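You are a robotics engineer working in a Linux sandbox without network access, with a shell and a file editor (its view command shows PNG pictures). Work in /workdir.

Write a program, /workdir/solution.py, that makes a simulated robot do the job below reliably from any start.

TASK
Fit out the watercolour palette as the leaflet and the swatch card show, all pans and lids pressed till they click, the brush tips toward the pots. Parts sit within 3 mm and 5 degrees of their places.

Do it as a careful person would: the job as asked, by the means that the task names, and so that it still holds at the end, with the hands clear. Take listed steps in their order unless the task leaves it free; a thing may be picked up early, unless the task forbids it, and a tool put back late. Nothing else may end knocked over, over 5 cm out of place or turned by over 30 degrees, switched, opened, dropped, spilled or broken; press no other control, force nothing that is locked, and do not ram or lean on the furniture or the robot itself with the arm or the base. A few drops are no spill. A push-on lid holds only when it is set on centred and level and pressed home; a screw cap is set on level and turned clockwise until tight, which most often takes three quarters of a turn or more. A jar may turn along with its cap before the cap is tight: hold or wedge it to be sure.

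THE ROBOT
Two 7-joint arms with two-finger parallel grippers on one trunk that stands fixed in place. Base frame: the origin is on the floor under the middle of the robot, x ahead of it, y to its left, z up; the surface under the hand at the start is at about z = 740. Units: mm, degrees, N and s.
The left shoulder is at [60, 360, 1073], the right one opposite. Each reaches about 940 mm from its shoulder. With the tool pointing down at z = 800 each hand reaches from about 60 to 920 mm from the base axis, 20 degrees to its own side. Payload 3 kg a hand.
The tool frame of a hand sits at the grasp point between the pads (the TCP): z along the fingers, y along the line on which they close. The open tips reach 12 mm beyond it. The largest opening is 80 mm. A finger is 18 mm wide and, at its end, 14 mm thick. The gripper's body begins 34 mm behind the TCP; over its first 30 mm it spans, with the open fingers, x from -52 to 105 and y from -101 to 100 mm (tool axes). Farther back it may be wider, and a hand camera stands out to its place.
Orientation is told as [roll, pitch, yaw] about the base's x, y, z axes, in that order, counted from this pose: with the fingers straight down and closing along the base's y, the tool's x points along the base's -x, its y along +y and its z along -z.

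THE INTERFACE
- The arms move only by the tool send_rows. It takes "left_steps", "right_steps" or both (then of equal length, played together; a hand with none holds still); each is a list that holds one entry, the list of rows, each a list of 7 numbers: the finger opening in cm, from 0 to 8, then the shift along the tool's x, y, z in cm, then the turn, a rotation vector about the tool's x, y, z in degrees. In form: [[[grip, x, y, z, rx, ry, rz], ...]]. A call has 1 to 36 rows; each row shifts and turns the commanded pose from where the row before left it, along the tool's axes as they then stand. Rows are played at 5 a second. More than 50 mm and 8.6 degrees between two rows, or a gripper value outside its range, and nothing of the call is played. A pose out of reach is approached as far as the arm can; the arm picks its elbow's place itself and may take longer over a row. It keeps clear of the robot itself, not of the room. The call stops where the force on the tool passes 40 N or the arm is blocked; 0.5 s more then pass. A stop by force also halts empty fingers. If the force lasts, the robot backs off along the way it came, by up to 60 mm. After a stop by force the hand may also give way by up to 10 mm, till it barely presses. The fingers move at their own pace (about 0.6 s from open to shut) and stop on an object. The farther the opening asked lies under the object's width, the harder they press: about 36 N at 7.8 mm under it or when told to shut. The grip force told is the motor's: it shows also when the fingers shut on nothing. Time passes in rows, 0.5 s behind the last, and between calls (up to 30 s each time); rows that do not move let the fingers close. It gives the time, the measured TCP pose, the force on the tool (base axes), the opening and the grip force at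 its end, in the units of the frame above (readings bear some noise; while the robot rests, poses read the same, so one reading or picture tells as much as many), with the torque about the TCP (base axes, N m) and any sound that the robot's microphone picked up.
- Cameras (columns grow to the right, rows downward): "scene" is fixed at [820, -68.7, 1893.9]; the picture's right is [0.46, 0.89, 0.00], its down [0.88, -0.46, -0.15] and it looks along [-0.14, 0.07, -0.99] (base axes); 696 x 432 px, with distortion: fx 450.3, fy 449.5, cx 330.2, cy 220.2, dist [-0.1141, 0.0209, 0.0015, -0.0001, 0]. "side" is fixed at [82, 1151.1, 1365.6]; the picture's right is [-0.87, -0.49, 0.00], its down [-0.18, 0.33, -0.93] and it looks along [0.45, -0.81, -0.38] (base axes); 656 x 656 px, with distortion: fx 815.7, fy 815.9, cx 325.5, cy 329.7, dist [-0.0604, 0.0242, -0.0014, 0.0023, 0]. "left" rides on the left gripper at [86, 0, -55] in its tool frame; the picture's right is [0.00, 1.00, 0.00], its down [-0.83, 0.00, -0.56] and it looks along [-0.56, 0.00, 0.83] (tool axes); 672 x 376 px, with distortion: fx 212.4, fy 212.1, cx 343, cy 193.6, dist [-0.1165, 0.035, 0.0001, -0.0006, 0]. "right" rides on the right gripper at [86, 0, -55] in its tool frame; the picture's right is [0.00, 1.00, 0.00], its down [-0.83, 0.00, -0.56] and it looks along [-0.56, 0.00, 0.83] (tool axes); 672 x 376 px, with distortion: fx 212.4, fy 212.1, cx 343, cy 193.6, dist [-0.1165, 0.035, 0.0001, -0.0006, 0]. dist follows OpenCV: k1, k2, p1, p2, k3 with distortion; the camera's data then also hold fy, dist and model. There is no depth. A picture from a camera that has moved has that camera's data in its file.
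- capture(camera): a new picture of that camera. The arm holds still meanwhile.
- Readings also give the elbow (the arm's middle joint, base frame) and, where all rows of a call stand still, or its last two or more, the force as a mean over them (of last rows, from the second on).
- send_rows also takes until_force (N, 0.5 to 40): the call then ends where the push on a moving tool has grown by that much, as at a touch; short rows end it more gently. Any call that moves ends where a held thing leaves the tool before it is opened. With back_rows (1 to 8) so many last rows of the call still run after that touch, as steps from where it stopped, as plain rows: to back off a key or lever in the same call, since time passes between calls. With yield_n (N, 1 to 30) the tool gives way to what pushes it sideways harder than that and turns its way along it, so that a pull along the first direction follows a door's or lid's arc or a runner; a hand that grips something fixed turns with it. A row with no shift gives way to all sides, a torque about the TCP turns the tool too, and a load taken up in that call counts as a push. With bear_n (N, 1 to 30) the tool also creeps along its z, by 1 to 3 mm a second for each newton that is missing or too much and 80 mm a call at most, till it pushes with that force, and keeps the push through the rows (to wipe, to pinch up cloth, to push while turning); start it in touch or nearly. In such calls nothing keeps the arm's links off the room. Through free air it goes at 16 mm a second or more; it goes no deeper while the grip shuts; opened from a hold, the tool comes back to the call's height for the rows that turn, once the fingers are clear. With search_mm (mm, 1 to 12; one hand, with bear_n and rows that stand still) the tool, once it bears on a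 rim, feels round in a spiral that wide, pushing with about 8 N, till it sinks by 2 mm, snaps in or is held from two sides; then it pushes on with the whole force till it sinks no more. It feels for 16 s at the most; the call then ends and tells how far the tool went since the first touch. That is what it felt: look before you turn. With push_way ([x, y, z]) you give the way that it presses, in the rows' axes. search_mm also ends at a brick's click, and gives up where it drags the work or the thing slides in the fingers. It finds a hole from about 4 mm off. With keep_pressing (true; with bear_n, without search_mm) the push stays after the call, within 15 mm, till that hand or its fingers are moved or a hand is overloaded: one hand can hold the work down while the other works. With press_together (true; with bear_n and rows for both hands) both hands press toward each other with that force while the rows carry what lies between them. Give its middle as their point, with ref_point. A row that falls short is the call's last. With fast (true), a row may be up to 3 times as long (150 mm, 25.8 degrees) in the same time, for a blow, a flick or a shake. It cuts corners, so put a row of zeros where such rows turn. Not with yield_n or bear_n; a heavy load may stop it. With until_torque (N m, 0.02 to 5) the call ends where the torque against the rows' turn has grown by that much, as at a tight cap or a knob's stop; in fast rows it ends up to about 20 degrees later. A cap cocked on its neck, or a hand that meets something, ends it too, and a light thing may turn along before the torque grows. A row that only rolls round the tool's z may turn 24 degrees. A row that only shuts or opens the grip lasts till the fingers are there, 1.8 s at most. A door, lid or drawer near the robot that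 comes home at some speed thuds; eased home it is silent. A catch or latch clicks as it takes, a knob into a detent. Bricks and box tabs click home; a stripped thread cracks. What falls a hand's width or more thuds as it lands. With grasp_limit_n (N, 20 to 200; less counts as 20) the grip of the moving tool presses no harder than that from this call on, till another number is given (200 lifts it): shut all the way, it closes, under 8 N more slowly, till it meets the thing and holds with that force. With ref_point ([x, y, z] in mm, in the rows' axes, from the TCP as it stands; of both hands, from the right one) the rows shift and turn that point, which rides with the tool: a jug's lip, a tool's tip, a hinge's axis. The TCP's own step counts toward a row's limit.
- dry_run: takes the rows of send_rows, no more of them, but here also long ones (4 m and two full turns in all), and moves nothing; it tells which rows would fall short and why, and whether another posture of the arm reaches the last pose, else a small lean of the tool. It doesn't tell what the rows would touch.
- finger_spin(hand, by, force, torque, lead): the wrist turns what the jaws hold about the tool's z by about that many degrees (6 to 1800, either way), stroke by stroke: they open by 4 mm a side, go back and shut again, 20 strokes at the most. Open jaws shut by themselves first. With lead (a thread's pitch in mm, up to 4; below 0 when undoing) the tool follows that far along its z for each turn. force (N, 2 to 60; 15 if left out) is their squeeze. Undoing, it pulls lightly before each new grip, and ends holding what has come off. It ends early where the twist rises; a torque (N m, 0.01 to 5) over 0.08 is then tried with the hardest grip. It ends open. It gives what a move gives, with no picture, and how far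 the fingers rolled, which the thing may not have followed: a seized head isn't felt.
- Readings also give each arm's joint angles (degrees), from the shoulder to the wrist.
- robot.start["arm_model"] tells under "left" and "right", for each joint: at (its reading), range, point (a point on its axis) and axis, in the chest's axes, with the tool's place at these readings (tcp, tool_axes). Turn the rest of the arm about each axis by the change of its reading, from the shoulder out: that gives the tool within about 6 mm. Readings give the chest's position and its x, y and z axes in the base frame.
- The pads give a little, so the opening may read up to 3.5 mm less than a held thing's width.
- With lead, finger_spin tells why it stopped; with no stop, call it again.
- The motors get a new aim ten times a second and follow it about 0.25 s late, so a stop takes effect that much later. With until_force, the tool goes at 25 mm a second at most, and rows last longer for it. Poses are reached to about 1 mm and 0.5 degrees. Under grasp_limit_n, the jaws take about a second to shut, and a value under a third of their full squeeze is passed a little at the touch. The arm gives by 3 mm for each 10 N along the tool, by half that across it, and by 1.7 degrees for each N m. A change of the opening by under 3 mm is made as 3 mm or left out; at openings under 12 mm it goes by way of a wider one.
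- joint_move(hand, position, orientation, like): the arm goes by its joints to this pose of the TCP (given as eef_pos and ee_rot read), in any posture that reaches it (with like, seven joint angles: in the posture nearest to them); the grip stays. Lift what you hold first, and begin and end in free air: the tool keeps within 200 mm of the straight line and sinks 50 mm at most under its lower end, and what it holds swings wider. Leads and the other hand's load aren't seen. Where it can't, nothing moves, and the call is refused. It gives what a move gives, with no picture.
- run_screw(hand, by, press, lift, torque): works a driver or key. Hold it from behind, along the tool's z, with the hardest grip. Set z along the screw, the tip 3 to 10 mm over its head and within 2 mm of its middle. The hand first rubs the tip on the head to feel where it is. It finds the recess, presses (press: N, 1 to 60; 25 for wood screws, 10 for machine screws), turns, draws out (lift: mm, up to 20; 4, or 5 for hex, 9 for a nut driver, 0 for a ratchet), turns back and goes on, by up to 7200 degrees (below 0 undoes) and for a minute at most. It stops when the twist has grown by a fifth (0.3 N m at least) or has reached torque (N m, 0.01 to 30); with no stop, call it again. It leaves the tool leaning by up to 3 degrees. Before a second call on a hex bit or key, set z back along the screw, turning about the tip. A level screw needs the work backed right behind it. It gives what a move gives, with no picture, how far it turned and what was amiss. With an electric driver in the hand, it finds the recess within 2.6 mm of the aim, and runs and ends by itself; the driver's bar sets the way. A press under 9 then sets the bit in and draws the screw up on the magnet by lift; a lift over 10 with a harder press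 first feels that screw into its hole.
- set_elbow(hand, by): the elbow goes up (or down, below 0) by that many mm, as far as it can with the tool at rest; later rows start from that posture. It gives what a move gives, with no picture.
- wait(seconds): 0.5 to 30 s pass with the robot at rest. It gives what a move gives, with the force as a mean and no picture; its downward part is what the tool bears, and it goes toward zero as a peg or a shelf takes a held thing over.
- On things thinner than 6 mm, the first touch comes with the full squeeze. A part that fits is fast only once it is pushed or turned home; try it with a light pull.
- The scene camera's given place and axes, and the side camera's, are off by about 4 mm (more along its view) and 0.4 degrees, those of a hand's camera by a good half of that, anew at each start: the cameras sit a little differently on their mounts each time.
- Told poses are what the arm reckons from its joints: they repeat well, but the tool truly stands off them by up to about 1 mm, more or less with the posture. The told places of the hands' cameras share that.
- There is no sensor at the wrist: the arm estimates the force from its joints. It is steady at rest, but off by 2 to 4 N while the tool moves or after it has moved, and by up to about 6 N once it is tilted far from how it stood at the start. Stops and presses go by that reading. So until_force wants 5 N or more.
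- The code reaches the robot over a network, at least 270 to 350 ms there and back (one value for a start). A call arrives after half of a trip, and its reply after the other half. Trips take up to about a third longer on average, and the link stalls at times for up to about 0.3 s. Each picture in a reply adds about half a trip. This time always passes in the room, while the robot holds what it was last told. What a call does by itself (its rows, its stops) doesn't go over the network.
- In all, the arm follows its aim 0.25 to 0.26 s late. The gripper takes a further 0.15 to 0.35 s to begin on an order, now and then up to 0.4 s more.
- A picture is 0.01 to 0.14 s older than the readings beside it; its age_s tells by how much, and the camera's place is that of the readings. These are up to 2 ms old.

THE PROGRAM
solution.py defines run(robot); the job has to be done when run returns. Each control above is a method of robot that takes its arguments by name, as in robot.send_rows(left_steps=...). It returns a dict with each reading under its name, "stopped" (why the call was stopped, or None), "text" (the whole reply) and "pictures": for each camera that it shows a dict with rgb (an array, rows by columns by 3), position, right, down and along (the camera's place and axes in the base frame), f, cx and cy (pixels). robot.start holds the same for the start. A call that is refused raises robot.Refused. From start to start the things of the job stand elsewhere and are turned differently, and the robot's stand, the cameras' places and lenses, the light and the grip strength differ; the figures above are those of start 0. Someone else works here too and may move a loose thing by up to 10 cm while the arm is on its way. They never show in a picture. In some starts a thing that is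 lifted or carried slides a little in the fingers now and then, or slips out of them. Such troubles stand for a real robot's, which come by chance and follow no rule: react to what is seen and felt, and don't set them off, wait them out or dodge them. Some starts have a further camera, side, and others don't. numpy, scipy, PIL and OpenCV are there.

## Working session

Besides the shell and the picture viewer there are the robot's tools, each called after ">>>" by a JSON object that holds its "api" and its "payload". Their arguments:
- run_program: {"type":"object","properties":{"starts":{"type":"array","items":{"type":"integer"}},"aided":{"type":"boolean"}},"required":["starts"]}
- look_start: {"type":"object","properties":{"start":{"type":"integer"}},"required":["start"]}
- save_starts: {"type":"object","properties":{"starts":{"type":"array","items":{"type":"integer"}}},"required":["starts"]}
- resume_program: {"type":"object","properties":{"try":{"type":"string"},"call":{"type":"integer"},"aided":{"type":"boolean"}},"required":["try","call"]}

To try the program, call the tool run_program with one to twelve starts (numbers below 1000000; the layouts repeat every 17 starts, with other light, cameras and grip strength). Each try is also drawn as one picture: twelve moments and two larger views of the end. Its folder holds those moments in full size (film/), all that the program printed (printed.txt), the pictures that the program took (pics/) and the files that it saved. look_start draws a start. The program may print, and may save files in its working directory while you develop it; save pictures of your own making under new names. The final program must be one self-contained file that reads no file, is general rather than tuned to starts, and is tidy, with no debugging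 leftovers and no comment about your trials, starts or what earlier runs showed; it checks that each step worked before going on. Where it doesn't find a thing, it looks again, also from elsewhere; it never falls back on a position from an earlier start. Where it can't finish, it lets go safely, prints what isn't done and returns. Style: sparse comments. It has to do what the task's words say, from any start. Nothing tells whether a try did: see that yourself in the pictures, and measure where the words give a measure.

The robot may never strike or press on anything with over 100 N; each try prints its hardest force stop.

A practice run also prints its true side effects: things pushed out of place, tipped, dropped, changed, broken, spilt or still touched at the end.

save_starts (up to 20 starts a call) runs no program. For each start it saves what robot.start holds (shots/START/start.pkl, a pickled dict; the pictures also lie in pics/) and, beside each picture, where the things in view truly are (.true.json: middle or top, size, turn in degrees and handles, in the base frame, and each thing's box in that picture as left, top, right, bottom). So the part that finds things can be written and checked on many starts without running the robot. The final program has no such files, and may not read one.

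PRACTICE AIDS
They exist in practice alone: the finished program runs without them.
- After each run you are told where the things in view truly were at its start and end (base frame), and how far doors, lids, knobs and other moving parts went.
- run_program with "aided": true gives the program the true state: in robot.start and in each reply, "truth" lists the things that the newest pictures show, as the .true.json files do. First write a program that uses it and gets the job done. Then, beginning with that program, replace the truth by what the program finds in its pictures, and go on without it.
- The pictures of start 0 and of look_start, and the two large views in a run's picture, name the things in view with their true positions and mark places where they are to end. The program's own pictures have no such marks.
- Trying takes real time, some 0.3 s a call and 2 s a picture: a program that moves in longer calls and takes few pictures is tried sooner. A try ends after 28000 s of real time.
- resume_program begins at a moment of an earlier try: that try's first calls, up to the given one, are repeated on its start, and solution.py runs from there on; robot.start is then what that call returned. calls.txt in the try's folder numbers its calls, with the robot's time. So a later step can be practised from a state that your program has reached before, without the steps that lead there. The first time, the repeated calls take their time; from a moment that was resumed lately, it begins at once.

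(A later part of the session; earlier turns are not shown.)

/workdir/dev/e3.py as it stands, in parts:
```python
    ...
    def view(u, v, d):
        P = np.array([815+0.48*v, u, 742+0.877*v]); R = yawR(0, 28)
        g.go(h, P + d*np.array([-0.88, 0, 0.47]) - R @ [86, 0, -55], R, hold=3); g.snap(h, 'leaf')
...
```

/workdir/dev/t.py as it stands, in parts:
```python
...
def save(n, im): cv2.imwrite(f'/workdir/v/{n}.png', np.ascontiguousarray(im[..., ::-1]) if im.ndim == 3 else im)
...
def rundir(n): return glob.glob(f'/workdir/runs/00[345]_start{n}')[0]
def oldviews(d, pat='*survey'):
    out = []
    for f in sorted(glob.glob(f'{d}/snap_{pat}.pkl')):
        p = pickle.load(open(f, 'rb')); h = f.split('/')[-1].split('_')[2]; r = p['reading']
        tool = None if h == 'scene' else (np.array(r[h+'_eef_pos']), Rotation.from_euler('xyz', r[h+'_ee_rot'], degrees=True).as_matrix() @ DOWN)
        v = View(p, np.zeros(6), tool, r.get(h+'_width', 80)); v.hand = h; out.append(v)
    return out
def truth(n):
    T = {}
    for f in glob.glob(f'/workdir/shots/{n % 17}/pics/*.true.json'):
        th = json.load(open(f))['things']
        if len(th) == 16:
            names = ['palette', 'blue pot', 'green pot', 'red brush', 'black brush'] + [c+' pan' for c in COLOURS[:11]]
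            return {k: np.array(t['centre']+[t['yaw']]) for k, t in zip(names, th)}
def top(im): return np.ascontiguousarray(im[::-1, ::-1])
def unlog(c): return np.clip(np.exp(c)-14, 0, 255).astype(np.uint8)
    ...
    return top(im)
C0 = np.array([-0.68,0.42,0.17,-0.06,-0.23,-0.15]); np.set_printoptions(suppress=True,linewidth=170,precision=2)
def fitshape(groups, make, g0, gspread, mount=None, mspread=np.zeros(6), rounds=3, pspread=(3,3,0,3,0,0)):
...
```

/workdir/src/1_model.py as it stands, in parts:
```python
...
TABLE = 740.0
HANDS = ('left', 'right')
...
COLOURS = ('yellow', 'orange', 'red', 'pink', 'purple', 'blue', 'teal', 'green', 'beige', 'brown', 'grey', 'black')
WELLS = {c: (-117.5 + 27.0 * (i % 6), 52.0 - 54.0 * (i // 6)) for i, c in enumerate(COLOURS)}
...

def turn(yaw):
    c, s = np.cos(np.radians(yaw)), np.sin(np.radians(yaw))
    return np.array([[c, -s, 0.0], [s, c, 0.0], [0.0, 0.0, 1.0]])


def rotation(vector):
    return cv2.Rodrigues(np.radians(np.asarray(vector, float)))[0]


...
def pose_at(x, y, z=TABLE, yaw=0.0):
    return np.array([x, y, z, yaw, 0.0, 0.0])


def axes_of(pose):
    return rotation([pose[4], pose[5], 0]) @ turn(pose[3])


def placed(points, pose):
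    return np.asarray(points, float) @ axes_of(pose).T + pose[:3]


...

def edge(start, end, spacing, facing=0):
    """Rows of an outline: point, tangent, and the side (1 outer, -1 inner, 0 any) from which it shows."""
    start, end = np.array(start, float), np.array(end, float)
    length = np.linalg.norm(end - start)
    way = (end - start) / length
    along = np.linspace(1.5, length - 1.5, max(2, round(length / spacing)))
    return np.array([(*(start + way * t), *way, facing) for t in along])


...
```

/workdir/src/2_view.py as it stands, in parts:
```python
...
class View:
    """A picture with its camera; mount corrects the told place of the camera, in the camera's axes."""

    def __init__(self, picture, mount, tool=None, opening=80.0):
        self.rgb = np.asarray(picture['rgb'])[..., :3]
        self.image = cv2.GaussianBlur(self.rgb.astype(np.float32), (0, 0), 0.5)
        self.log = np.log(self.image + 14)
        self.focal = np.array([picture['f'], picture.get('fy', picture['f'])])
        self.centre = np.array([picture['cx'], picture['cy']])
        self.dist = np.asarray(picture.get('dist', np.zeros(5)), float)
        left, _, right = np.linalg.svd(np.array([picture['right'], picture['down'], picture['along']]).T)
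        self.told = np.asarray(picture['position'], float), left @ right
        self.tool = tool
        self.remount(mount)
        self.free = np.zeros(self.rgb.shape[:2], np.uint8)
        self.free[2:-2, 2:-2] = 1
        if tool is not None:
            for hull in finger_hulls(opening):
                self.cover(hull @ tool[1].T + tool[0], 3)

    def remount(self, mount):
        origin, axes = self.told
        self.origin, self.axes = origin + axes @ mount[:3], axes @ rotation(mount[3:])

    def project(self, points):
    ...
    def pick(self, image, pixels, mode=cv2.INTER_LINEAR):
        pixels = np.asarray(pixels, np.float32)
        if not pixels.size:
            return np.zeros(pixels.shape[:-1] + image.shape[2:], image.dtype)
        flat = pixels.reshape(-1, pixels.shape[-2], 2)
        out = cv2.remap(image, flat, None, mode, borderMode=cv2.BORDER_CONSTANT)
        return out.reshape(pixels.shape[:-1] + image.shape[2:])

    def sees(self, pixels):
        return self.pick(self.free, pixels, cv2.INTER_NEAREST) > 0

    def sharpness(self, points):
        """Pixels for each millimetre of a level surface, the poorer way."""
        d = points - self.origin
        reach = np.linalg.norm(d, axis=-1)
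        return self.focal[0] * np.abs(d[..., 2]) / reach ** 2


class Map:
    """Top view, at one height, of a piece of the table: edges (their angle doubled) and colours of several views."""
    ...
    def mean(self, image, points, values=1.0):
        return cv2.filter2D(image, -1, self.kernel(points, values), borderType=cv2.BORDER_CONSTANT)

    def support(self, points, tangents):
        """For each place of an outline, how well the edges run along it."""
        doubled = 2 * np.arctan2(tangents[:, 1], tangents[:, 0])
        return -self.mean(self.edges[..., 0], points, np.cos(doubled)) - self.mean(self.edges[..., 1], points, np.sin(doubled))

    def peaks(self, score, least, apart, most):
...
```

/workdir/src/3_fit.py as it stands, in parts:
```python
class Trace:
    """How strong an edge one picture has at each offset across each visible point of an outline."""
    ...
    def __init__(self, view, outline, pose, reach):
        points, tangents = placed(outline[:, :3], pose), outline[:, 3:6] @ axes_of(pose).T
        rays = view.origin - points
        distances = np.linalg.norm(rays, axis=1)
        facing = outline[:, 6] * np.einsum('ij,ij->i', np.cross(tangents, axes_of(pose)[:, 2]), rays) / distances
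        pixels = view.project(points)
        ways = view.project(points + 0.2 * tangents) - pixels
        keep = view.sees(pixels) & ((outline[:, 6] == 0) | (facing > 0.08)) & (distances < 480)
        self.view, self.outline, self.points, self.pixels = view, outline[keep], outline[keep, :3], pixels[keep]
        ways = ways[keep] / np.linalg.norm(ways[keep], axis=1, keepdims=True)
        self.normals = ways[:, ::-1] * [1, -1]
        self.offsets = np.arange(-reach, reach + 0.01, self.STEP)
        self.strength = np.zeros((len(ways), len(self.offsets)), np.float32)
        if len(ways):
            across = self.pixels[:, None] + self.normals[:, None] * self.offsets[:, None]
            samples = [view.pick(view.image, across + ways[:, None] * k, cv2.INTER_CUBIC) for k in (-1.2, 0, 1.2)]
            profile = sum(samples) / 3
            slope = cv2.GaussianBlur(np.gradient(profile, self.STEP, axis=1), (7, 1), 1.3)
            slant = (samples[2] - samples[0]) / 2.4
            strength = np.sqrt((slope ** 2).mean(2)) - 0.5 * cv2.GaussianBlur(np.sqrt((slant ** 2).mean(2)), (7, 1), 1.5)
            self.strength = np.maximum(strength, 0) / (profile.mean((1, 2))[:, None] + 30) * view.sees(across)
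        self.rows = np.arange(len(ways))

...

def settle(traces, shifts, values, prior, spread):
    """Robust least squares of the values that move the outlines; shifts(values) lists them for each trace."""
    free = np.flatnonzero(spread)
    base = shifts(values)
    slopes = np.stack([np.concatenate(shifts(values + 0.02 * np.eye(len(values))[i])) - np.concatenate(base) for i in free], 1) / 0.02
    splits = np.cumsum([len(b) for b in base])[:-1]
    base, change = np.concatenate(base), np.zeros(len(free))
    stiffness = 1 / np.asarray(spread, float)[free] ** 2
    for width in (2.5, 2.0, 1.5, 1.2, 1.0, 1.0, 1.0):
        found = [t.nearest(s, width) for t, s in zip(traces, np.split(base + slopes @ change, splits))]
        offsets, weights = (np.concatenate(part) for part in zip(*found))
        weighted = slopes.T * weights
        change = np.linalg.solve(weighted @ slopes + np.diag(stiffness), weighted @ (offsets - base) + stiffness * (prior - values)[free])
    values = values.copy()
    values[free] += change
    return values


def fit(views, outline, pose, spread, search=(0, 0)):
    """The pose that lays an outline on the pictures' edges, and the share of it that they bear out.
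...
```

View /workdir/v/a.png

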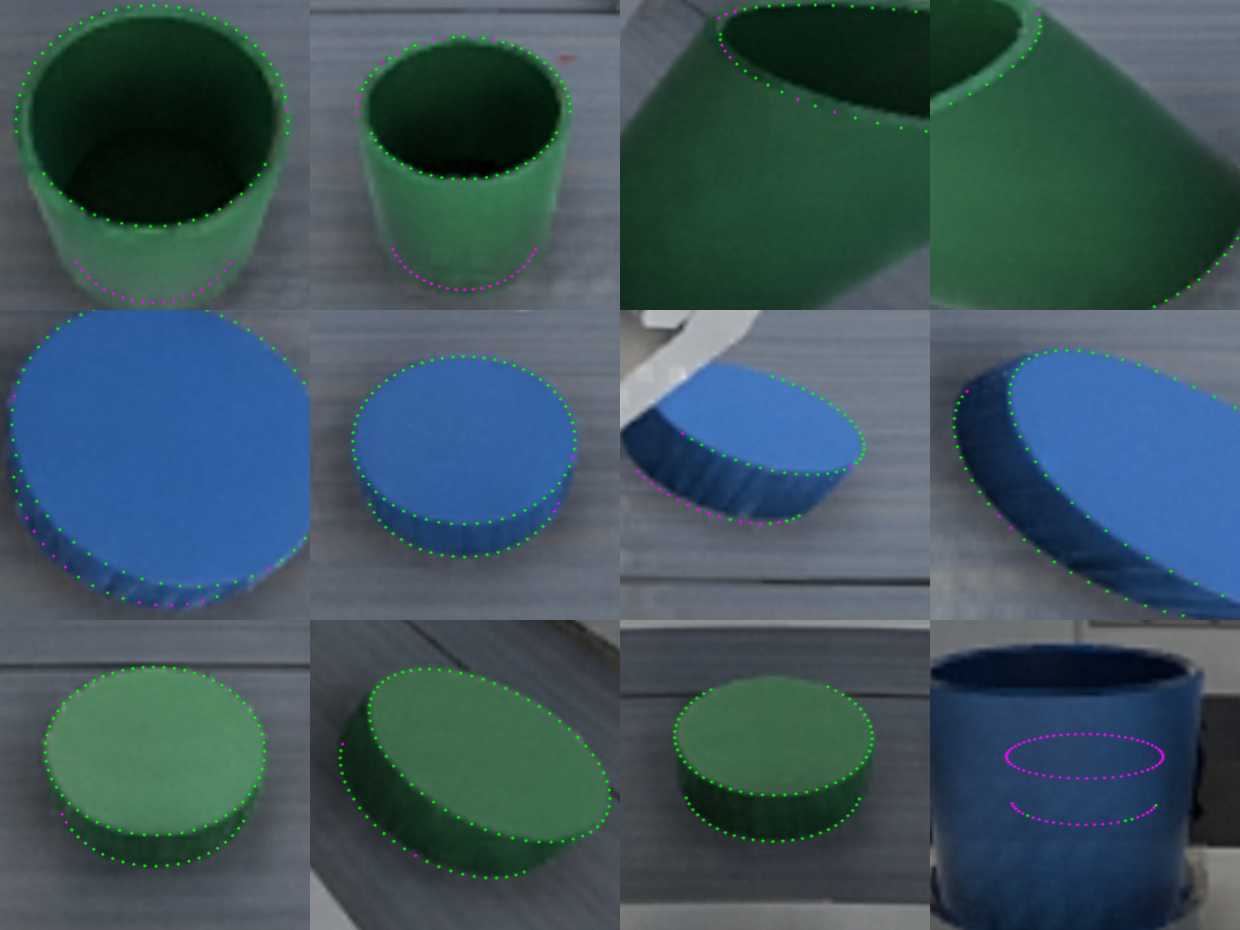

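View /workdir/v/b.png

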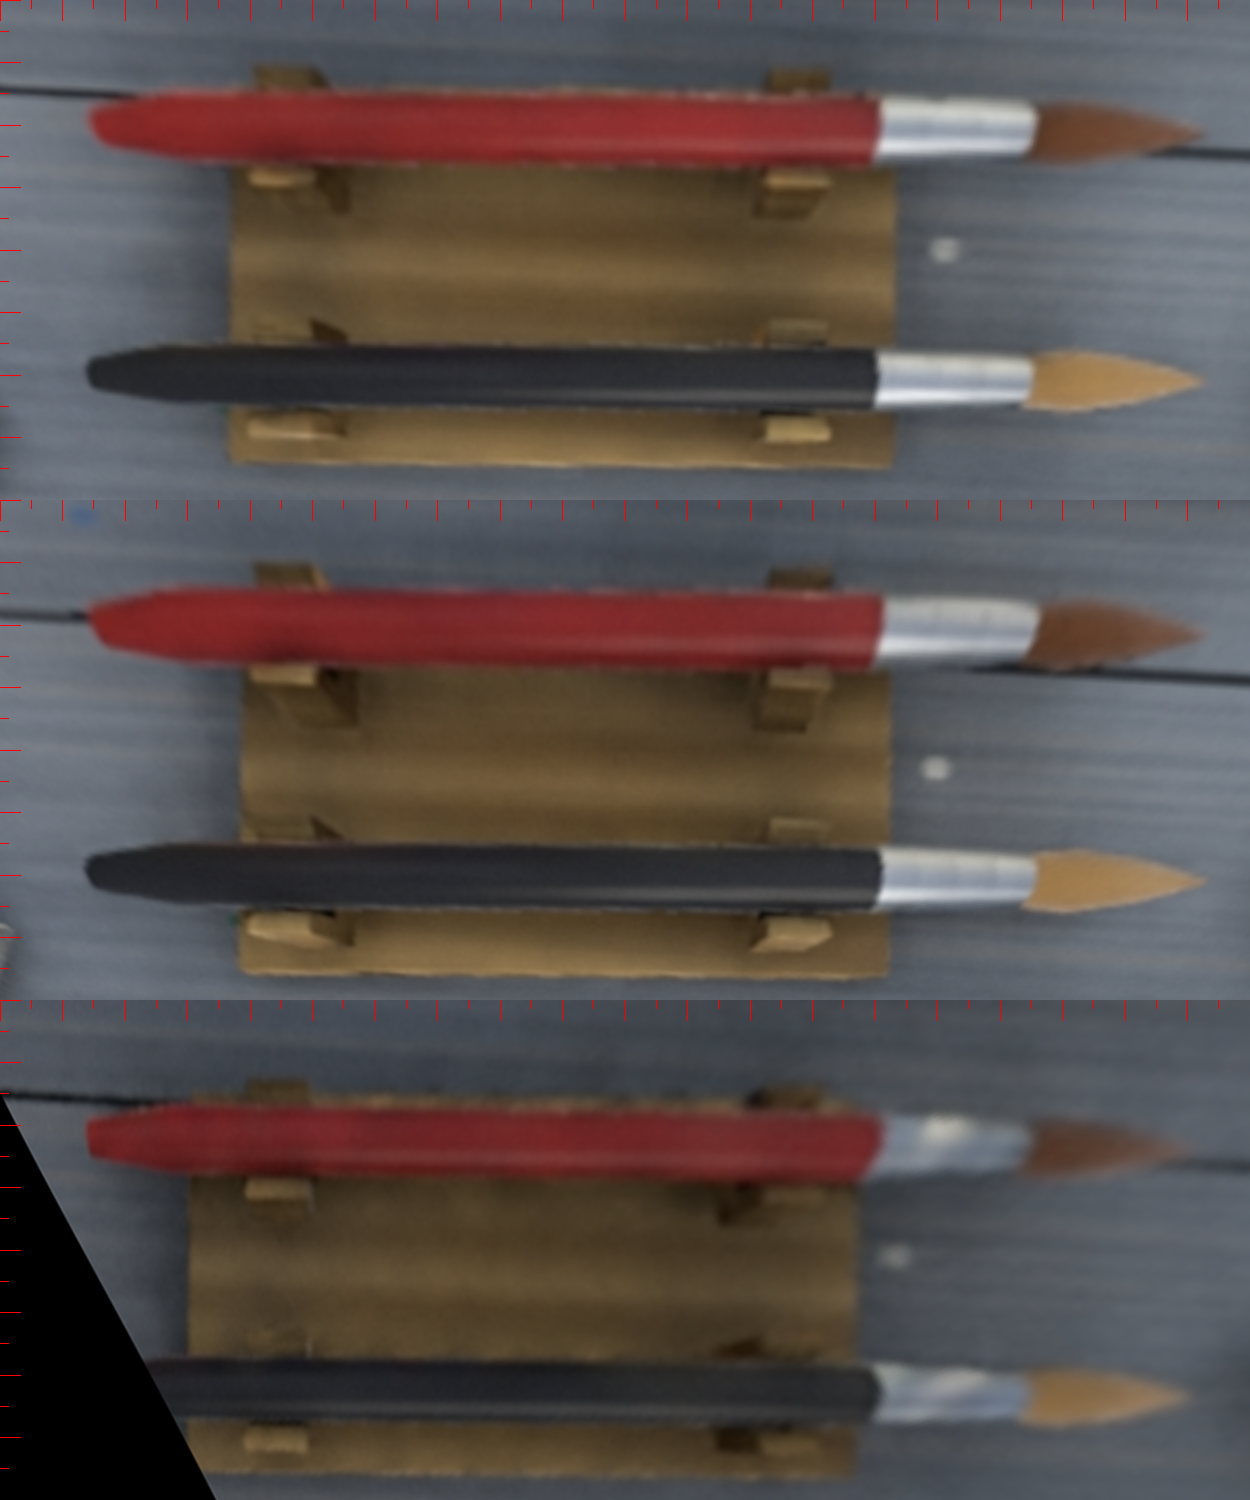

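```bash
cd /workdir
python - <<'E'
s=open('/workdir/src/1_model.py').read()
a=s.index('WELLS ='); b=s.index('def turn')
s=s[:a]+'''WELLS = {c: (-116.0 + 27.0 * (i % 6), 52.5 - 54.0 * (i // 6)) for i, c in enumerate(COLOURS)}
RINGS = {'blue': (97.0, 52.4), 'green': (97.0, -7.6)}
CLIPS = {'red': (-37.0, -46.6), 'black': (-37.0, -74.6)}
PLATE, WALL, RING, CLIP = 12.0, 15.6, 19.0, 25.5


'''+s[b:]
a=s.index('def edge(')
s=s[:a]+'''def edge(start, end, spacing, facing=0, bright=0):
    """Rows of an outline: point, tangent, the side from which it shows (1 outer, -1 inner), its brighter side (1 inner)."""
    start, end = np.array(start, float), np.array(end, float)
    length = np.linalg.norm(end - start)
    way = (end - start) / length
    along = np.linspace(0.07 * length, 0.93 * length, max(2, round(length / spacing)))
    return np.array([(*(start + way * t), *way, facing, bright) for t in along])


def polygon(corners, spacing, facing=0, bright=0):
    return np.vstack([edge(corners[i - 1], corners[i], spacing, facing, bright) for i in range(len(corners))])


def rectangle(x, y, z, width, length, spacing, facing=0, bright=0):
    return polygon([(x + i * width / 2, y + j * length / 2, z) for i, j in ((-1, -1), (1, -1), (1, 1), (-1, 1))], spacing, facing, bright)


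def circle(x, y, z, radius, count, facing=0, bright=0):
    angles = np.arange(count) * 2 * np.pi / count
    return np.array([(x + radius * c, y + radius * s, z, -s, c, 0, facing, bright) for c, s in zip(np.cos(angles), np.sin(angles))])


def palette_outline():
    rows = [rectangle(0, 0, PLATE, 285, 180, 3, 0, 1)]
    for v in (52.5, -1.5):
        rows += [rectangle(-48.5, v, WALL, 165.3, 37.4, 4, -1, -1), rectangle(-48.5, v, PLATE, 165.3, 37.4, 4, 1, -1)]
    for u, v in WELLS.values():
        rows += [rectangle(u, v, WALL, 21.1, 31.2, 4, 1, 1), rectangle(u, v, PLATE, 21.1, 31.2, 4, -1, 1)]
    for u, v in RINGS.values():
        rows += [circle(u, v, RING, 24, 40, -1, -1), circle(u, v, PLATE, 24, 40, 1, -1),
                 circle(u, v, RING, 20.6, 40, 1, 1), circle(u, v, PLATE, 20.6, 40, -1, 1)]
    return np.vstack(rows)


def brush_outline():
    """About the point midway between its two supports, with the tip toward x."""
    rows = []
    for s in (-1, 1):
        side = [(-72, 2.5 * s, 5), (-58, 5 * s, 5), (53, 5 * s, 5), (78, 4.3 * s, 5), (88, 4.8 * s, 5), (105, 0.5 * s, 5)]
        rows += [edge(a, b, 3) for a, b in zip(side, side[1:])]
    rows += [edge((x, -half, z), (x, half, z), 0.4) for x, half, z in ((-72.4, 2, 5), (53.6, 3, 9.6), (78.5, 2.5, 9))]
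    return np.vstack(rows)


OUTLINES = {
    'palette': palette_outline(),
    'pan': np.vstack([rectangle(0, 0, 12, 18, 28.1, 1.2, -1), rectangle(0, 0, 9.8, 18, 28.1, 1.2, 1), rectangle(0, 0, 0, 19, 29, 2.5, 1)]),
    'pot': np.vstack([circle(0, 0, 38.2, 20, 80, -1), circle(0, 0, 38.2, 18.2, 80, 1), circle(0, 0, 0, 19.6, 30, 1)]),
    'lid': np.vstack([circle(0, 0, 12.5, 22.3, 90), circle(0, 0, 0, 21.7, 50, 1)]),
    'brush': brush_outline(),
}


'''
open('/workdir/src/1_model.py','w').write(s)
s=open('/workdir/src/3_fit.py').read()
s=s.replace("""            strength = np.sqrt((slope ** 2).mean(2)) - 0.5 * cv2.GaussianBlur(np.sqrt((slant ** 2).mean(2)), (7, 1), 1.5)
""","""            bright = self.outline[:, 7:8]
            strength = np.where(bright, bright * slope.mean(2), np.sqrt((slope ** 2).mean(2)))
            strength -= 0.5 * cv2.GaussianBlur(np.sqrt((slant ** 2).mean(2)), (7, 1), 1.5)
""")
s=s.replace("def settle(traces, shifts, values, prior, spread):","def settle(traces, shifts, values, prior, spread, widest=2.5):")
s=s.replace("for width in (2.5, 2.0, 1.5, 1.2, 1.0, 1.0, 1.0):","for width in np.maximum(widest * 0.8 ** np.arange(7), 1.0):")
s+='''def calibrate(views, palette):
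    """Corrects each hand's camera mount and told place, so that all views agree on the palette."""
    values = np.concatenate([palette, np.zeros(18)])
    prior, spread = values.copy(), np.array([20, 20, 0, 5, 0, 0] + 2 * [1.5, 1.5, 1.5, 0.3, 0.3, 0.3, 1, 1, 1])

    def mounts(values):
        return dict(zip(HANDS, values[6:].reshape(2, 9)))

    def shifts(values):
        for trace in traces:
            trace.view.remount(mounts(values)[trace.view.hand])
        return [trace.shifts(values[:6]) for trace in traces]

    plate = rectangle(0, 0, PLATE, 285, 180, 5, 0, 1)
    for outline, reach in ((plate, 10), (plate, 6), (OUTLINES['palette'], 4), (OUTLINES['palette'], 4)):
        traces = [Trace(view, outline, values[:6], reach) for view in views]
        values = settle(traces, shifts, values, prior, spread, 0.6 * reach)
        shifts(values)
    return values[:6], mounts(values)


'''
open('/workdir/src/3_fit.py','w').write(s)
s=open('/workdir/src/2_view.py').read()
s=s.replace('''    """A picture with its camera; mount corrects the told place of the camera, in the camera's axes."""

    def __init__(self, picture, mount, tool=None, opening=80.0):''','''    """A picture with its camera; mount is a shift and a turn in the camera's axes, and a shift of the whole arm."""

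    def __init__(self, picture, mount, hand=None, tool=None, opening=80.0):''')
s=s.replace("        self.tool = tool\n        self.remount(mount)\n","        self.hand, self.tool = hand, tool\n        self.remount(mount)\n")
s=s.replace("origin + axes @ mount[:3], axes @ rotation(mount[3:])","origin + axes @ mount[:3] + mount[6:], axes @ rotation(mount[3:6])")
open('/workdir/src/2_view.py','w').write(s)
s=open('/workdir/dev/t.py').read()
s=s.replace("View(p, np.zeros(6), tool, r.get(h+'_width', 80)); v.hand = h;","View(p, np.zeros(9), h, tool, r.get(h+'_width', 80));")
s=s.replace("C0 = np.array([-0.68,0.42,0.17,-0.06,-0.23,-0.15])","C0 = np.array([-0.68,0.42,0.17,-0.06,-0.23,-0.15,0,0,0])")
open('/workdir/dev/t.py','w').write(s)
E
cat > src/4_find.py <<'E'
LOW, HIGH = (290, -630), (1000, 630)


def turned_support(plan, outline, yaw):
    return plan.support(outline[:, :3] @ turn(yaw).T, outline[:, 3:6] @ turn(yaw).T)


def best_turn(scores, yaws):
    best, which = None, None
    for yaw, score in zip(yaws, scores):
        best, which = (score, np.full(score.shape, yaw, np.float32)) if best is None else (np.maximum(best, score), np.where(score > best, yaw, which))
    return best, which


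def find_palette(views):
    plan = Map(views, LOW, HIGH, TABLE + 13, 3.0)
    yaws = np.arange(0, 180, 2.0)
    plate = rectangle(0, 0, 0, 286, 181, 3)
    score, yaw = best_turn((turned_support(plan, plate, a) for a in yaws), yaws)
    fits = [fit(views, OUTLINES['palette'], pose_at(*place[:2], TABLE, yaw[cell] + half), (5, 5, 0, 2, 0, 0), (3, 1.2))
            for _, place, cell in plan.peaks(score, 0.1, 30, 2) for half in (0, 180)]
    return max(fits, key=lambda f: f[1], default=(None, 0))


E
cat > /tmp/a.py <<'E'
exec(open('/workdir/dev/t.py').read())
out={}
for n in range(17):
    V=oldviews(rundir(n)); T=truth(n); t=time.time()
    p,q=find_palette(V); t1=time.time()-t; t=time.time()
    p2,m=calibrate(V,p); q2=fit(V,OUTLINES['palette'],p2,(5,5,0,2,0,0))[1]
    print(n,p2[[0,1,3]]-T['palette'][[0,1,3]],'%.2f %.2f'%(q,q2),m['left'],m['right'],'%.1f %.1f'%(t1,time.time()-t)); out[n]=(p2,m)
pickle.dump(out,open('/workdir/dev/cal.pkl','wb'))
E
python /tmp/a.py
```

```text
0 [  0.31  -0.5  360.04] 0.53 0.77 [ 1.26  0.74 -2.69 -0.37  0.09 -0.18 -0.04  0.55  1.22] [-1.42  0.23  0.13 -0.18 -0.3  -0.06  0.04 -0.54 -0.03] 1.9 0.4
1 [  1.08   0.95 360.  ] 0.33 0.66 [-0.87  1.34 -5.87 -0.26  0.23 -0.08 -0.36 -0.43  2.74] [ 1.07  0.81 -1.09 -0.15  0.01  0.34  0.35  0.42  0.66] 1.9 0.5
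2 [ -2.05   0.6  360.07] 0.37 0.68 [-0.74  1.09 -2.48 -0.04  0.27 -0.04  0.11 -0.44  1.13] [ 1.04  1.32 -4.06 -0.44 -0.32 -0.18 -0.12  0.45  1.96] 1.8 0.5
3 [ -1.73   0.57 360.44] 0.43 0.69 [-2.03  0.95 -0.11 -0.07 -0.1  -0.07  0.35 -0.81  0.22] [ 1.53 -0.53 -1.25 -0.19 -0.19 -0.12 -0.36  0.8   0.49] 1.9 0.5
4 [ -1.25  -0.43 360.11] 0.43 0.75 [-1.58 -0.19 -2.5   0.01 -0.05  0.11 -0.47 -0.78  1.04] [ 1.82  1.28 -0.26 -0.   -0.11  0.22  0.47  0.78  0.29] 1.9 0.5
5 [ 0.81 -0.65 -0.16] 0.47 0.75 [-0.56  2.58 -0.28 -0.01  0.01 -0.26  1.   -0.36  0.36] [ 0.56 -1.54 -1.63 -0.07 -0.1  -0.24 -1.02  0.37  0.32] 1.9 0.5
6 [ -0.11  -3.38 360.55] 0.57 0.70 [ 0.07  0.67  0.57  0.22  0.01 -0.11  0.46  0.18 -0.04] [-0.29 -1.01 -0.86  0.16  0.12  0.   -0.45 -0.18  0.17] 1.9 0.5
7 [ -1.19  -0.61 360.41] 0.57 0.71 [ 0.09  0.22  0.74  0.05  0.05 -0.27  0.24  0.02 -0.22] [ 0.21 -0.22 -0.8   0.13  0.02 -0.14 -0.24 -0.03  0.33] 1.8 0.5
8 [  0.52  -0.02 359.95] 0.49 0.72 [-0.18  0.33 -1.56 -0.21 -0.06 -0.   -0.02 -0.05  0.57] [ 0.06  0.32 -0.51  0.27 -0.26  0.24  0.02  0.06  0.26] 1.8 0.4
9 [ -0.55  -1.06 360.39] 0.47 0.70 [ 0.28  0.93  1.35 -0.24  0.09  0.09  0.63  0.36 -0.46] [-0.56 -0.07 -3.58  0.06 -0.25  0.24 -0.64 -0.37  1.5 ] 1.8 0.5
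10 [ 0.34 -1.24 -0.21] 0.54 0.68 [-0.98 -0.19 -1.29 -0.22  0.17 -0.11 -0.23 -0.46  0.48] [ 1.02  0.6   0.93  0.   -0.5  -0.13  0.22  0.46 -0.38] 1.8 0.5
11 [ -0.39   0.22 359.99] 0.37 0.62 [-0.11  1.02 -3.49 -0.3  -0.14 -0.13 -0.08 -0.04  1.62] [ 0.13  0.97 -1.93 -0.31 -0.33 -0.22  0.07  0.04  1.  ] 1.9 0.5
12 [ 1.57 -1.52  0.19] 0.55 0.73 [ 0.26 -0.36  1.5  -0.05  0.05  0.03  0.06  0.13 -0.66] [-0.29  0.   -0.47  0.11  0.2   0.17 -0.05 -0.14  0.23] 1.7 0.4
13 [ -1.5    0.9  360.66] 0.38 0.68 [ 0.39  1.18 -0.71 -0.04  0.24 -0.16  0.39  0.12  0.5 ] [-0.22 -0.55 -0.51  0.34  0.59 -0.39 -0.39 -0.12  0.14] 1.6 0.4
14 [0.47 2.29 0.46] 0.27 0.73 [-0.84  0.93 -3.12 -0.04 -0.02  0.03 -0.15 -0.42  1.4 ] [ 0.86  1.1  -2.21 -0.36  0.01  0.25  0.14  0.41  1.06] 1.6 0.3
15 [ -0.37  -0.01 360.51] 0.32 0.72 [-2.38 -0.35 -2.25  0.02  0.26  0.02 -0.49 -1.1   0.9 ] [ 2.27  1.98 -1.87 -0.11  0.08 -0.03  0.48  1.11  0.98] 1.9 0.5
16 [ -1.24  -3.1  359.75] 0.61 0.76 [-0.24  1.19 -1.04 -0.    0.03 -0.03  0.24  0.12  0.54] [-0.52  0.08 -1.23 -0.17 -0.36 -0.09 -0.24 -0.11  0.65] 1.8 0.5
```

```bash
cd /workdir; python - <<'E'
s=open('/workdir/src/3_fit.py').read()
s=s.replace("np.array([20, 20, 0, 5, 0, 0] + 2 * [1.5, 1.5, 1.5, 0.3, 0.3, 0.3, 1, 1, 1])","np.array([20, 20, 0, 5, 0, 0] + 2 * [0.6, 0.6, 1.0, 0.1, 0.1, 0.1, 0.3, 0.3, 0.15])")
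open('/workdir/src/3_fit.py','w').write(s)
E
cat >> src/4_find.py <<'E'
def nearest_views(views, place, count):
    seeing = [v for v in views if v.sees(v.project(np.array([[place]]))).all()]
    return sorted(seeing, key=lambda v: -v.sharpness(place))[:count]


def closed_support(plan, pieces, yaw=0.0):
    """High only where every piece of an outline has its edge."""
    supports = np.stack([turned_support(plan, piece, yaw) for piece in pieces])
    return (supports.min(0) + supports.mean(0)) / 2


def candidates(views, kind, plan, foot):
    if kind == 'pan':
        corners = [(-9.4, -14.4, 0), (9.4, -14.4, 0), (9.4, 14.4, 0), (-9.4, 14.4, 0)]
        sides = [edge(corners[i - 1], corners[i], 1) for i in range(4)]
        yaws = np.arange(0, 180, 7.5)
        score, yaw = best_turn((closed_support(plan, sides, a) for a in yaws), yaws)
    else:
        score = closed_support(plan, np.split(circle(0, 0, 0, 22.3 if kind == 'lid' else 19, 120), 4))
        yaw = np.zeros_like(score)
    found = []
    for support, place, cell in plan.peaks(score, 0.08, 16, 45 if kind == 'pan' else 10):
        near = nearest_views(views, place, 4)
        if near:
            pose, share = fit(near, OUTLINES[kind], pose_at(*place[:2], foot, yaw[cell]), (2, 2, 0, 5 * (kind == 'pan'), 0, 0))
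            found.append((support, share, pose))
    return found


E
cat > /tmp/a.py <<'E'
exec(open('/workdir/dev/t.py').read())
out={}
for n in range(17):
    V=oldviews(rundir(n)); T=truth(n); t=time.time()
    p,q=find_palette(V); p,m=calibrate(V,p); t=time.time()
    low=Map(V,LOW,HIGH,751.8); high=Map(V,LOW,HIGH,778.2)
    C={k:candidates(V,k,pl,740) for k,pl in (('pan',low),('lid',low),('pot',high))}
    out[n]=(p,m,C,low.colour,low.weight)
    for k,c in C.items():
        c=[x for x in c if (np.abs((x[2][:3]-p[:3])@axes_of(p))[:2]>[150,97]).any()]
        tr=[any(k in j and np.linalg.norm(T[j][:2]-x[2][:2])<6 for j in T) for x in c]
        print(n,k,sum(tr),'T',' '.join('%d/%d'%(x[0]*100,x[1]*100) for x,a in list(zip(c,tr)) if a)[-18:],'F',' '.join('%d/%d'%(x[0]*100,x[1]*100) for x,a in zip(c,tr) if not a)[:30],end=' | ')
    print('%.1f'%(time.time()-t))
pickle.dump(out,open('/workdir/dev/cal.pkl','wb'))
E
python /tmp/a.py
```

```text
0 pan 11 T  59/62 58/79 36/66 F 71/77 47/31 47/42 46/49 43/39  | 0 lid 0 T  F 76/80 57/34 56/79 31/39 30/34  | 0 pot 2 T 79/59 79/66 F 45/27 33/47 33/34 32/25 30/40  | 10.7
1 pan 10 T  60/65 56/62 48/58 F 64/78 62/45 44/71 42/70 34/34  | 1 lid 0 T  F 66/78 61/40 60/71 37/39 31/38  | 1 pot 2 T 75/77 69/70 F 49/31 38/27 31/27 28/25 27/49  | 10.5
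2 pan 11 T  45/71 34/58 28/47 F 75/79 31/42 29/38 24/34 21/37  | 2 lid 0 T  F 75/83 47/71 39/37 28/36 24/36  | 2 pot 2 T 80/62 68/76 F 28/28 26/34 26/25 25/30 24/30 | 10.2
3 pan 11 T  61/59 53/58 34/61 F 55/68 36/31 33/41 31/67 25/63  | 3 lid 0 T  F 74/80 62/81 58/29 42/33 31/34  | 3 pot 2 T 67/64 63/53 F 47/27 38/20 38/32 28/25 27/32  | 10.0
4 pan 11 T  49/67 47/65 39/53 F 72/79 43/40 34/27 34/33 30/36  | 4 lid 0 T  F 79/88 65/81 50/44 32/37 31/46  | 4 pot 2 T 77/65 72/70 F 42/39 41/30 33/28 31/29 30/19  | 9.8
5 pan 10 T  54/76 52/68 49/75 F 73/74 46/67 41/46 38/54 33/61  | 5 lid 0 T  F 77/89 64/82 50/33 22/49 21/59  | 5 pot 2 T 79/68 70/67 F 29/23 29/53 27/22 27/57 27/39  | 10.0
6 pan 9 T  61/85 61/70 47/60 F 67/79 63/70 37/38 30/61 28/65  | 6 lid 0 T  F 73/72 60/36 60/77 33/42 29/34  | 6 pot 2 T 71/64 70/61 F 46/33 37/33 36/30 25/38 23/34  | 10.4
7 pan 11 T  56/71 54/63 45/66 F 63/73 30/42 27/52 23/29 21/40  | 7 lid 0 T  F 70/83 58/31 58/79 34/24 31/31  | 7 pot 2 T 73/48 71/63 F 59/23 35/28 28/22 23/21 22/20  | 9.9
8 pan 11 T  59/61 55/79 40/60 F 64/69 31/41 28/33 25/59 25/29  | 8 lid 0 T  F 74/76 67/81 33/34 29/35 27/50  | 8 pot 2 T 75/59 69/58 F 38/28 37/31 32/45 31/17 31/31  | 10.3
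9 pan 11 T  54/67 46/70 38/63 F 64/70 41/46 40/55 36/28 35/54  | 9 lid 0 T  F 73/80 63/35 46/76 32/35 28/41  | 9 pot 2 T 77/71 58/64 F 45/28 34/25 34/21 33/27 28/16  | 10.2
10 pan 11 T  41/44 38/63 37/58 F 61/61 39/61 32/64 32/56 31/37  | 10 lid 0 T  F 69/77 57/35 52/59 47/36 37/32  | 10 pot 2 T 71/62 67/64 F 45/25 41/23 31/22 30/33 29/42  | 10.1
11 pan 11 T  51/49 49/63 45/66 F 59/67 51/46 36/83 36/71 32/43  | 11 lid 0 T  F 58/67 56/69 36/36 33/36 32/30  | 11 pot 2 T 80/65 61/66 F 48/29 26/24 23/30 | 10.3
12 pan 11 T  62/66 52/62 49/66 F 72/78 61/49 42/45 38/29 32/23  | 12 lid 0 T  F 74/75 65/77 | 12 pot 2 T 72/68 66/72 F 58/28 37/29 34/36 30/31 | 10.1
13 pan 11 T  57/70 53/77 47/60 F 71/78 35/47 35/48 35/33 32/57  | 13 lid 0 T  F 77/82 46/38 39/39 25/70 23/31  | 13 pot 2 T 83/63 78/64 F 63/29 24/31 23/23 23/41 23/33 | 10.4
14 pan 11 T  51/61 43/68 31/62 F 61/79 36/41 35/55 35/42 34/40  | 14 lid 0 T  F 61/78 57/90 50/38 39/39 38/37  | 14 pot 2 T 82/59 79/53 F 57/63 37/27 36/33 34/36 30/21  | 10.0
15 pan 11 T  58/70 58/77 43/54 F 57/72 29/33 26/32 24/51 24/43  | 15 lid 0 T  F 57/68 54/79 51/32 28/21 24/37  | 15 pot 2 T 66/59 64/69 F 46/31 36/19 34/31 33/26 29/30  | 10.3
16 pan 11 T  53/69 45/52 41/65 F 69/71 46/32 44/57 43/44 37/46  | 16 lid 0 T  F 68/80 46/76 40/34 39/22 | 16 pot 2 T 77/61 77/56 F 37/22 32/21 29/45 28/42 27/39  | 10.5
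```

```bash
cd /workdir; cat > /tmp/a.py <<'E'
exec(open('/workdir/dev/t.py').read())
D=pickle.load(open('/workdir/dev/cal.pkl','rb'))
ims=[]
for n in map(int,sys.argv[1:]):
    p,m,C,col,w=D[n]; im=top(unlog(col)).copy(); T=truth(n)
    def px(q): return int(HIGH[1]-1-q[1]),int(HIGH[0]-1-q[0])
    for k,c in (('pan',(255,0,0)),):
        for s,q,x in C[k]:
            if s>0.27 and (np.abs((x[:3]-p[:3])@axes_of(p))[:2]>[150,97]).any(): cv2.circle(im,px(x),22,c,1); cv2.putText(im,'%d/%d'%(s*100,q*100),(px(x)[0]+22,px(x)[1]),0,.4,(255,255,0))
    for k in T:
        if 'pan' in k: cv2.circle(im,px(T[k]),26,(0,255,0),1)
    ims.append(im)
save('a',np.vstack(ims))
E
python /tmp/a.py 1 6; cp v/a.png v/b.png;  python /tmp/a.py 10 11
```

```text
(no output)
```

View /workdir/v/b.png

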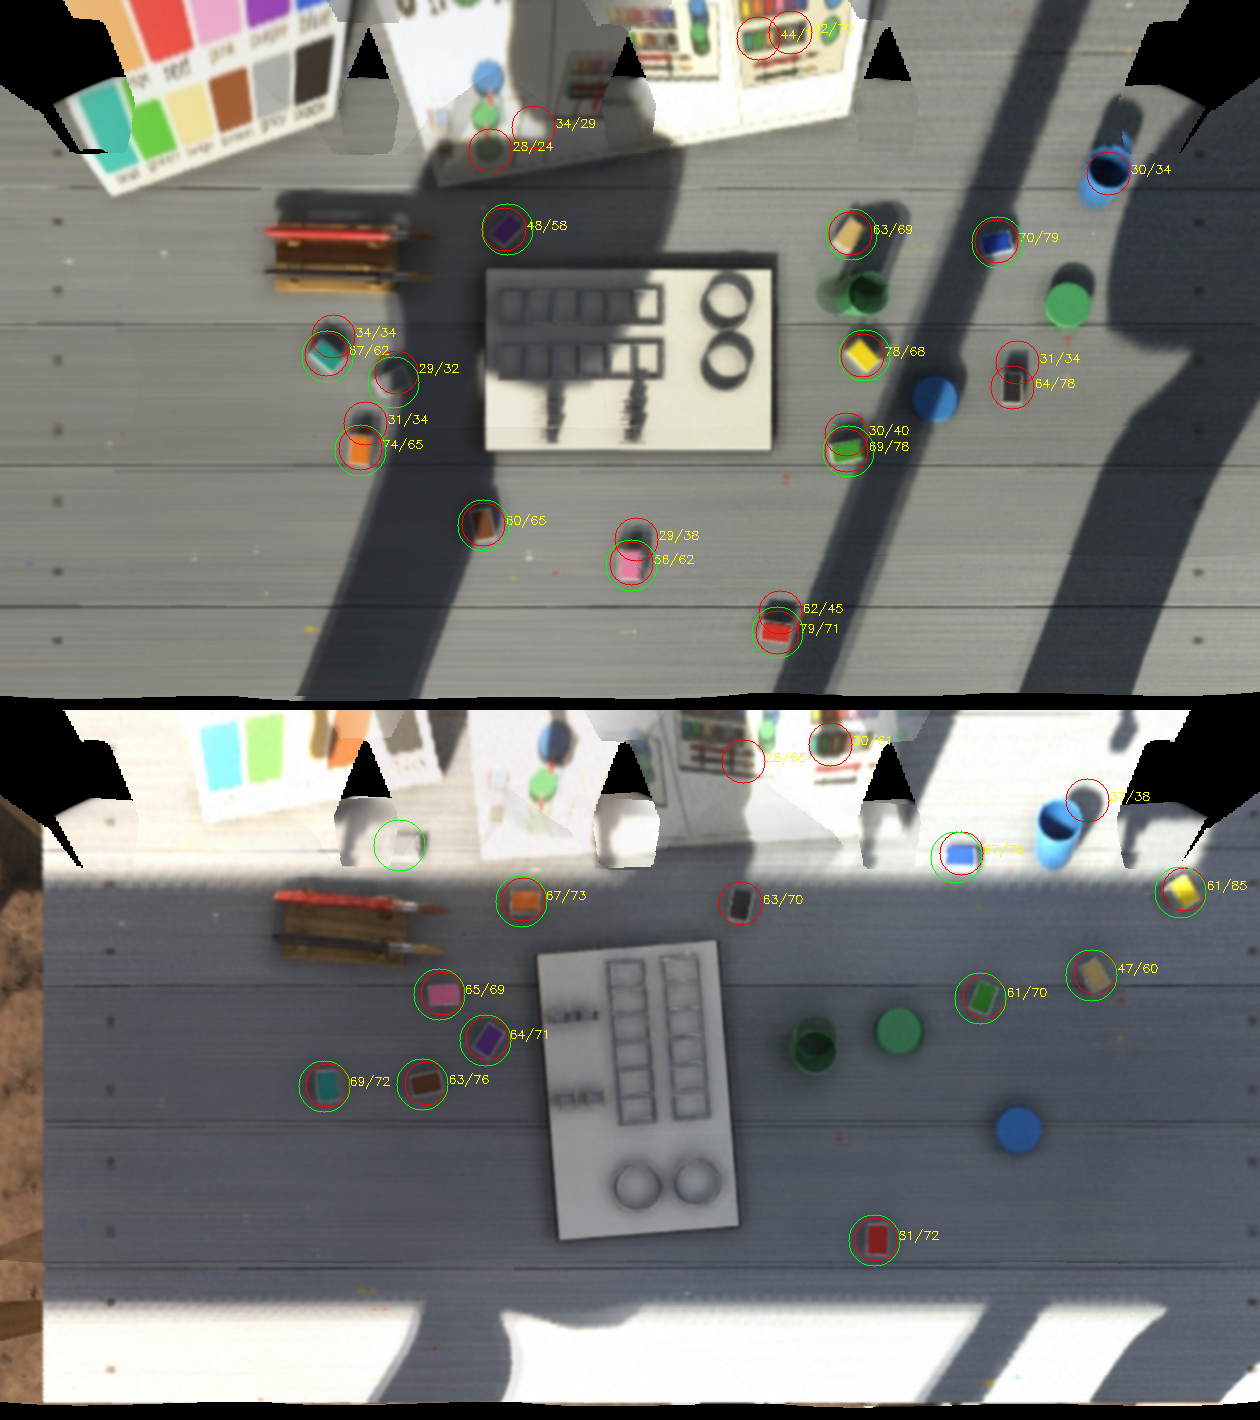

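View /workdir/v/a.png

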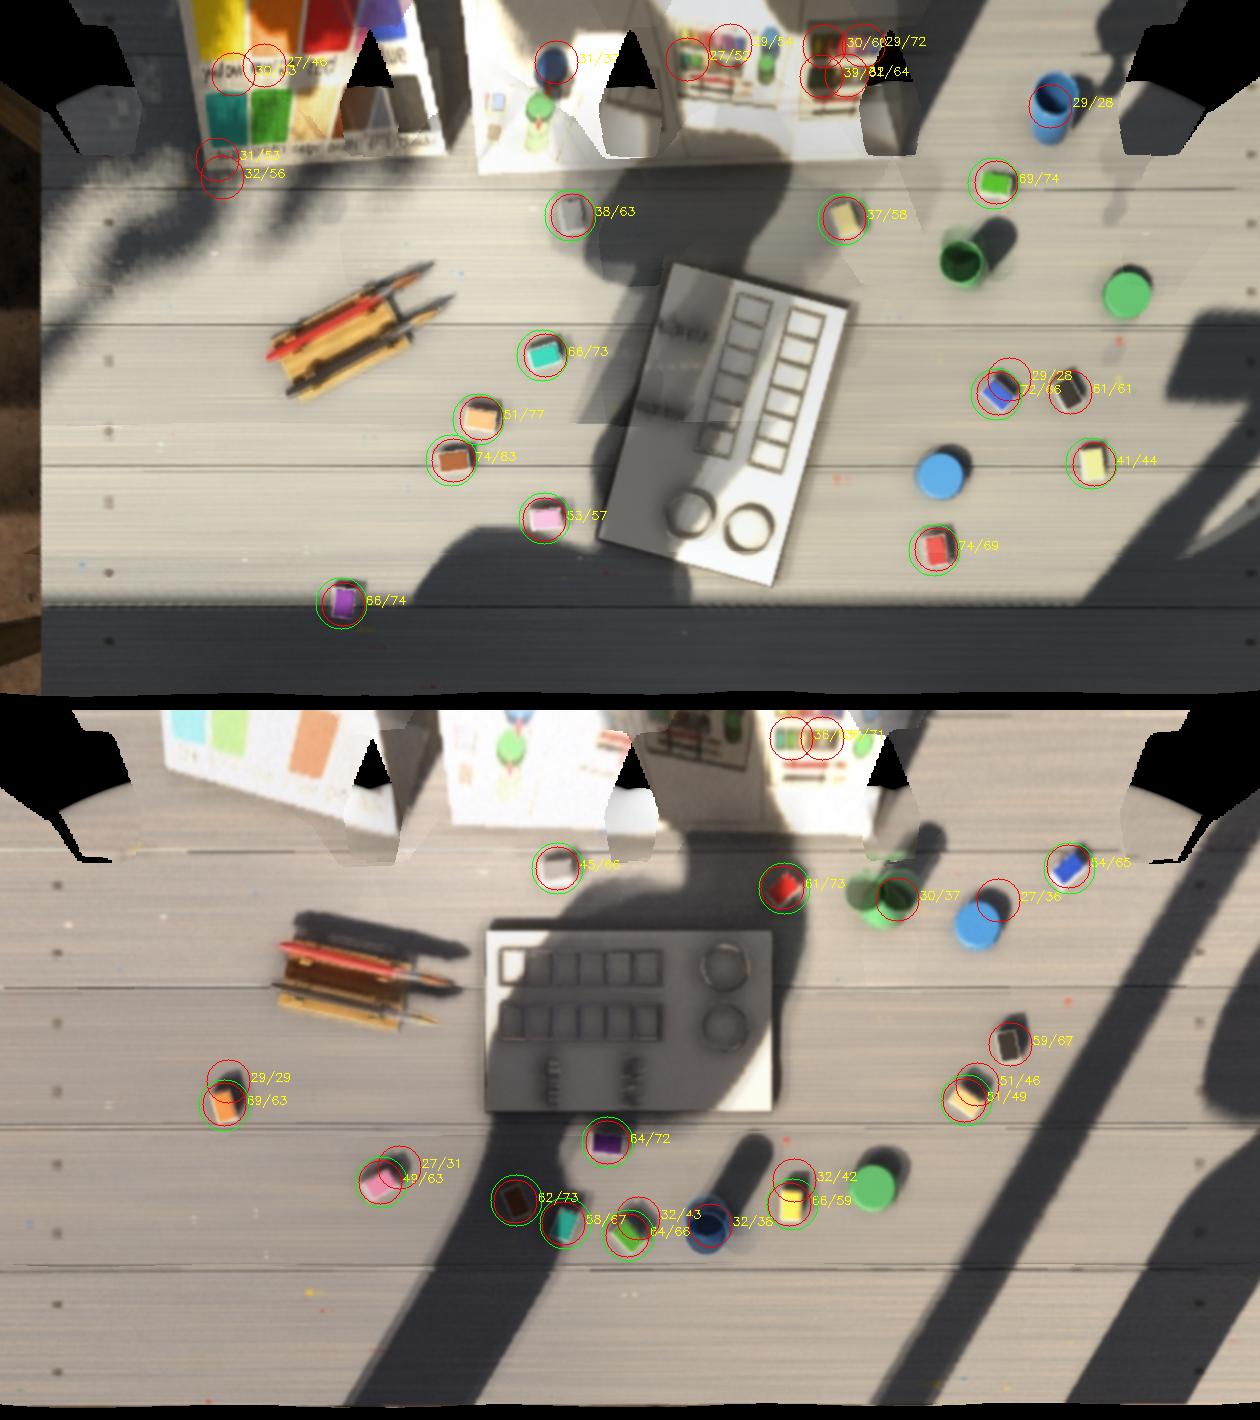

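```bash
cd /workdir; cat > /tmp/a.py <<'E'
exec(open('/workdir/dev/t.py').read())
D=pickle.load(open('/workdir/dev/cal.pkl','rb'))
S=[]; TT={}
for n in range(17):
    p,m,C,col,w=D[n]; T=truth(n); V=oldviews(rundir(n))
    for v in V: v.remount(m[v.hand])
    c=[x for x in C['pan'] if (np.abs((x[2][:3]-p[:3])@axes_of(p))[:2]>[150,97]).any() and all(np.linalg.norm(T[j][:2]-x[2][:2])>30 for j in T)]
    T['black pan']=np.r_[c[0][2][:2],746,c[0][2][3]]
    L=sorted([x for x in C['lid'] if (np.abs((x[2][:3]-p[:3])@axes_of(p))[:2]>[150,97]).any() and x[1]>.55 and x[0]>.4],key=lambda x:-x[0])[:2]
    def at(x): return col[int(x[2][0]-LOW[0]),int(x[2][1]-LOW[1])]
    L.sort(key=lambda x:at(x)[1]-at(x)[2]); T['blue lid'],T['green lid']=[np.r_[x[2][:2],746,0] for x in L]
    TT[n]=T
    for k in COLOURS:
        t=T[k+' pan']; near=nearest_views(V,np.r_[t[:2],752],4)
        q,s=fit(near,OUTLINES['pan'],pose_at(*t[:2],740,t[3]),(2,2,0,2,0,0),(4,1))
        for v in V:
            a=placed(box(np.linspace(-5,5,5),np.linspace(-9,9,7),(12,)),q); b=placed(np.vstack([circle(0,0,0,r,24)[:,:3] for r in (26,32)]),q)
            pa,pb=v.project(a[None]),v.project(b[None]); sb=v.sees(pb)[0]
            if v.sees(pa).all() and v.sharpness(q[:3])>.3 and sb.sum()>20:
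                S.append((n,k,float(v.sharpness(q[:3])),np.median(v.pick(v.image,pa)[0],0),v.pick(v.image,pb)[0][sb]))
pickle.dump(S,open('/workdir/dev/col.pkl','wb')); pickle.dump(TT,open('/workdir/dev/truth.pkl','wb'))
im=np.zeros((17*56,12*104,3),np.uint8)
for n in range(17):
    for j,k in enumerate(COLOURS):
        for i,s in enumerate(sorted([s for s in S if s[0]==n and s[1]==k],key=lambda s:-s[2])[:7]):
            im[n*56:n*56+30,j*104+i*14:j*104+i*14+14]=s[3]; im[n*56+30:n*56+50,j*104+i*14:j*104+i*14+14]=np.median(s[4],0)
save('a',im)
E
python /tmp/a.py
```

```text
Traceback (most recent call last):
  File "/tmp/a.py", line 11, in <module>
    L.sort(key=lambda x:at(x)[1]-at(x)[2]); T['blue lid'],T['green lid']=[np.r_[x[2][:2],746,0] for x in L]
                                            ^^^^^^^^^^^^^^^^^^^^^^^^^^^^
ValueError: not enough values to unpack (expected 2, got 1)
```

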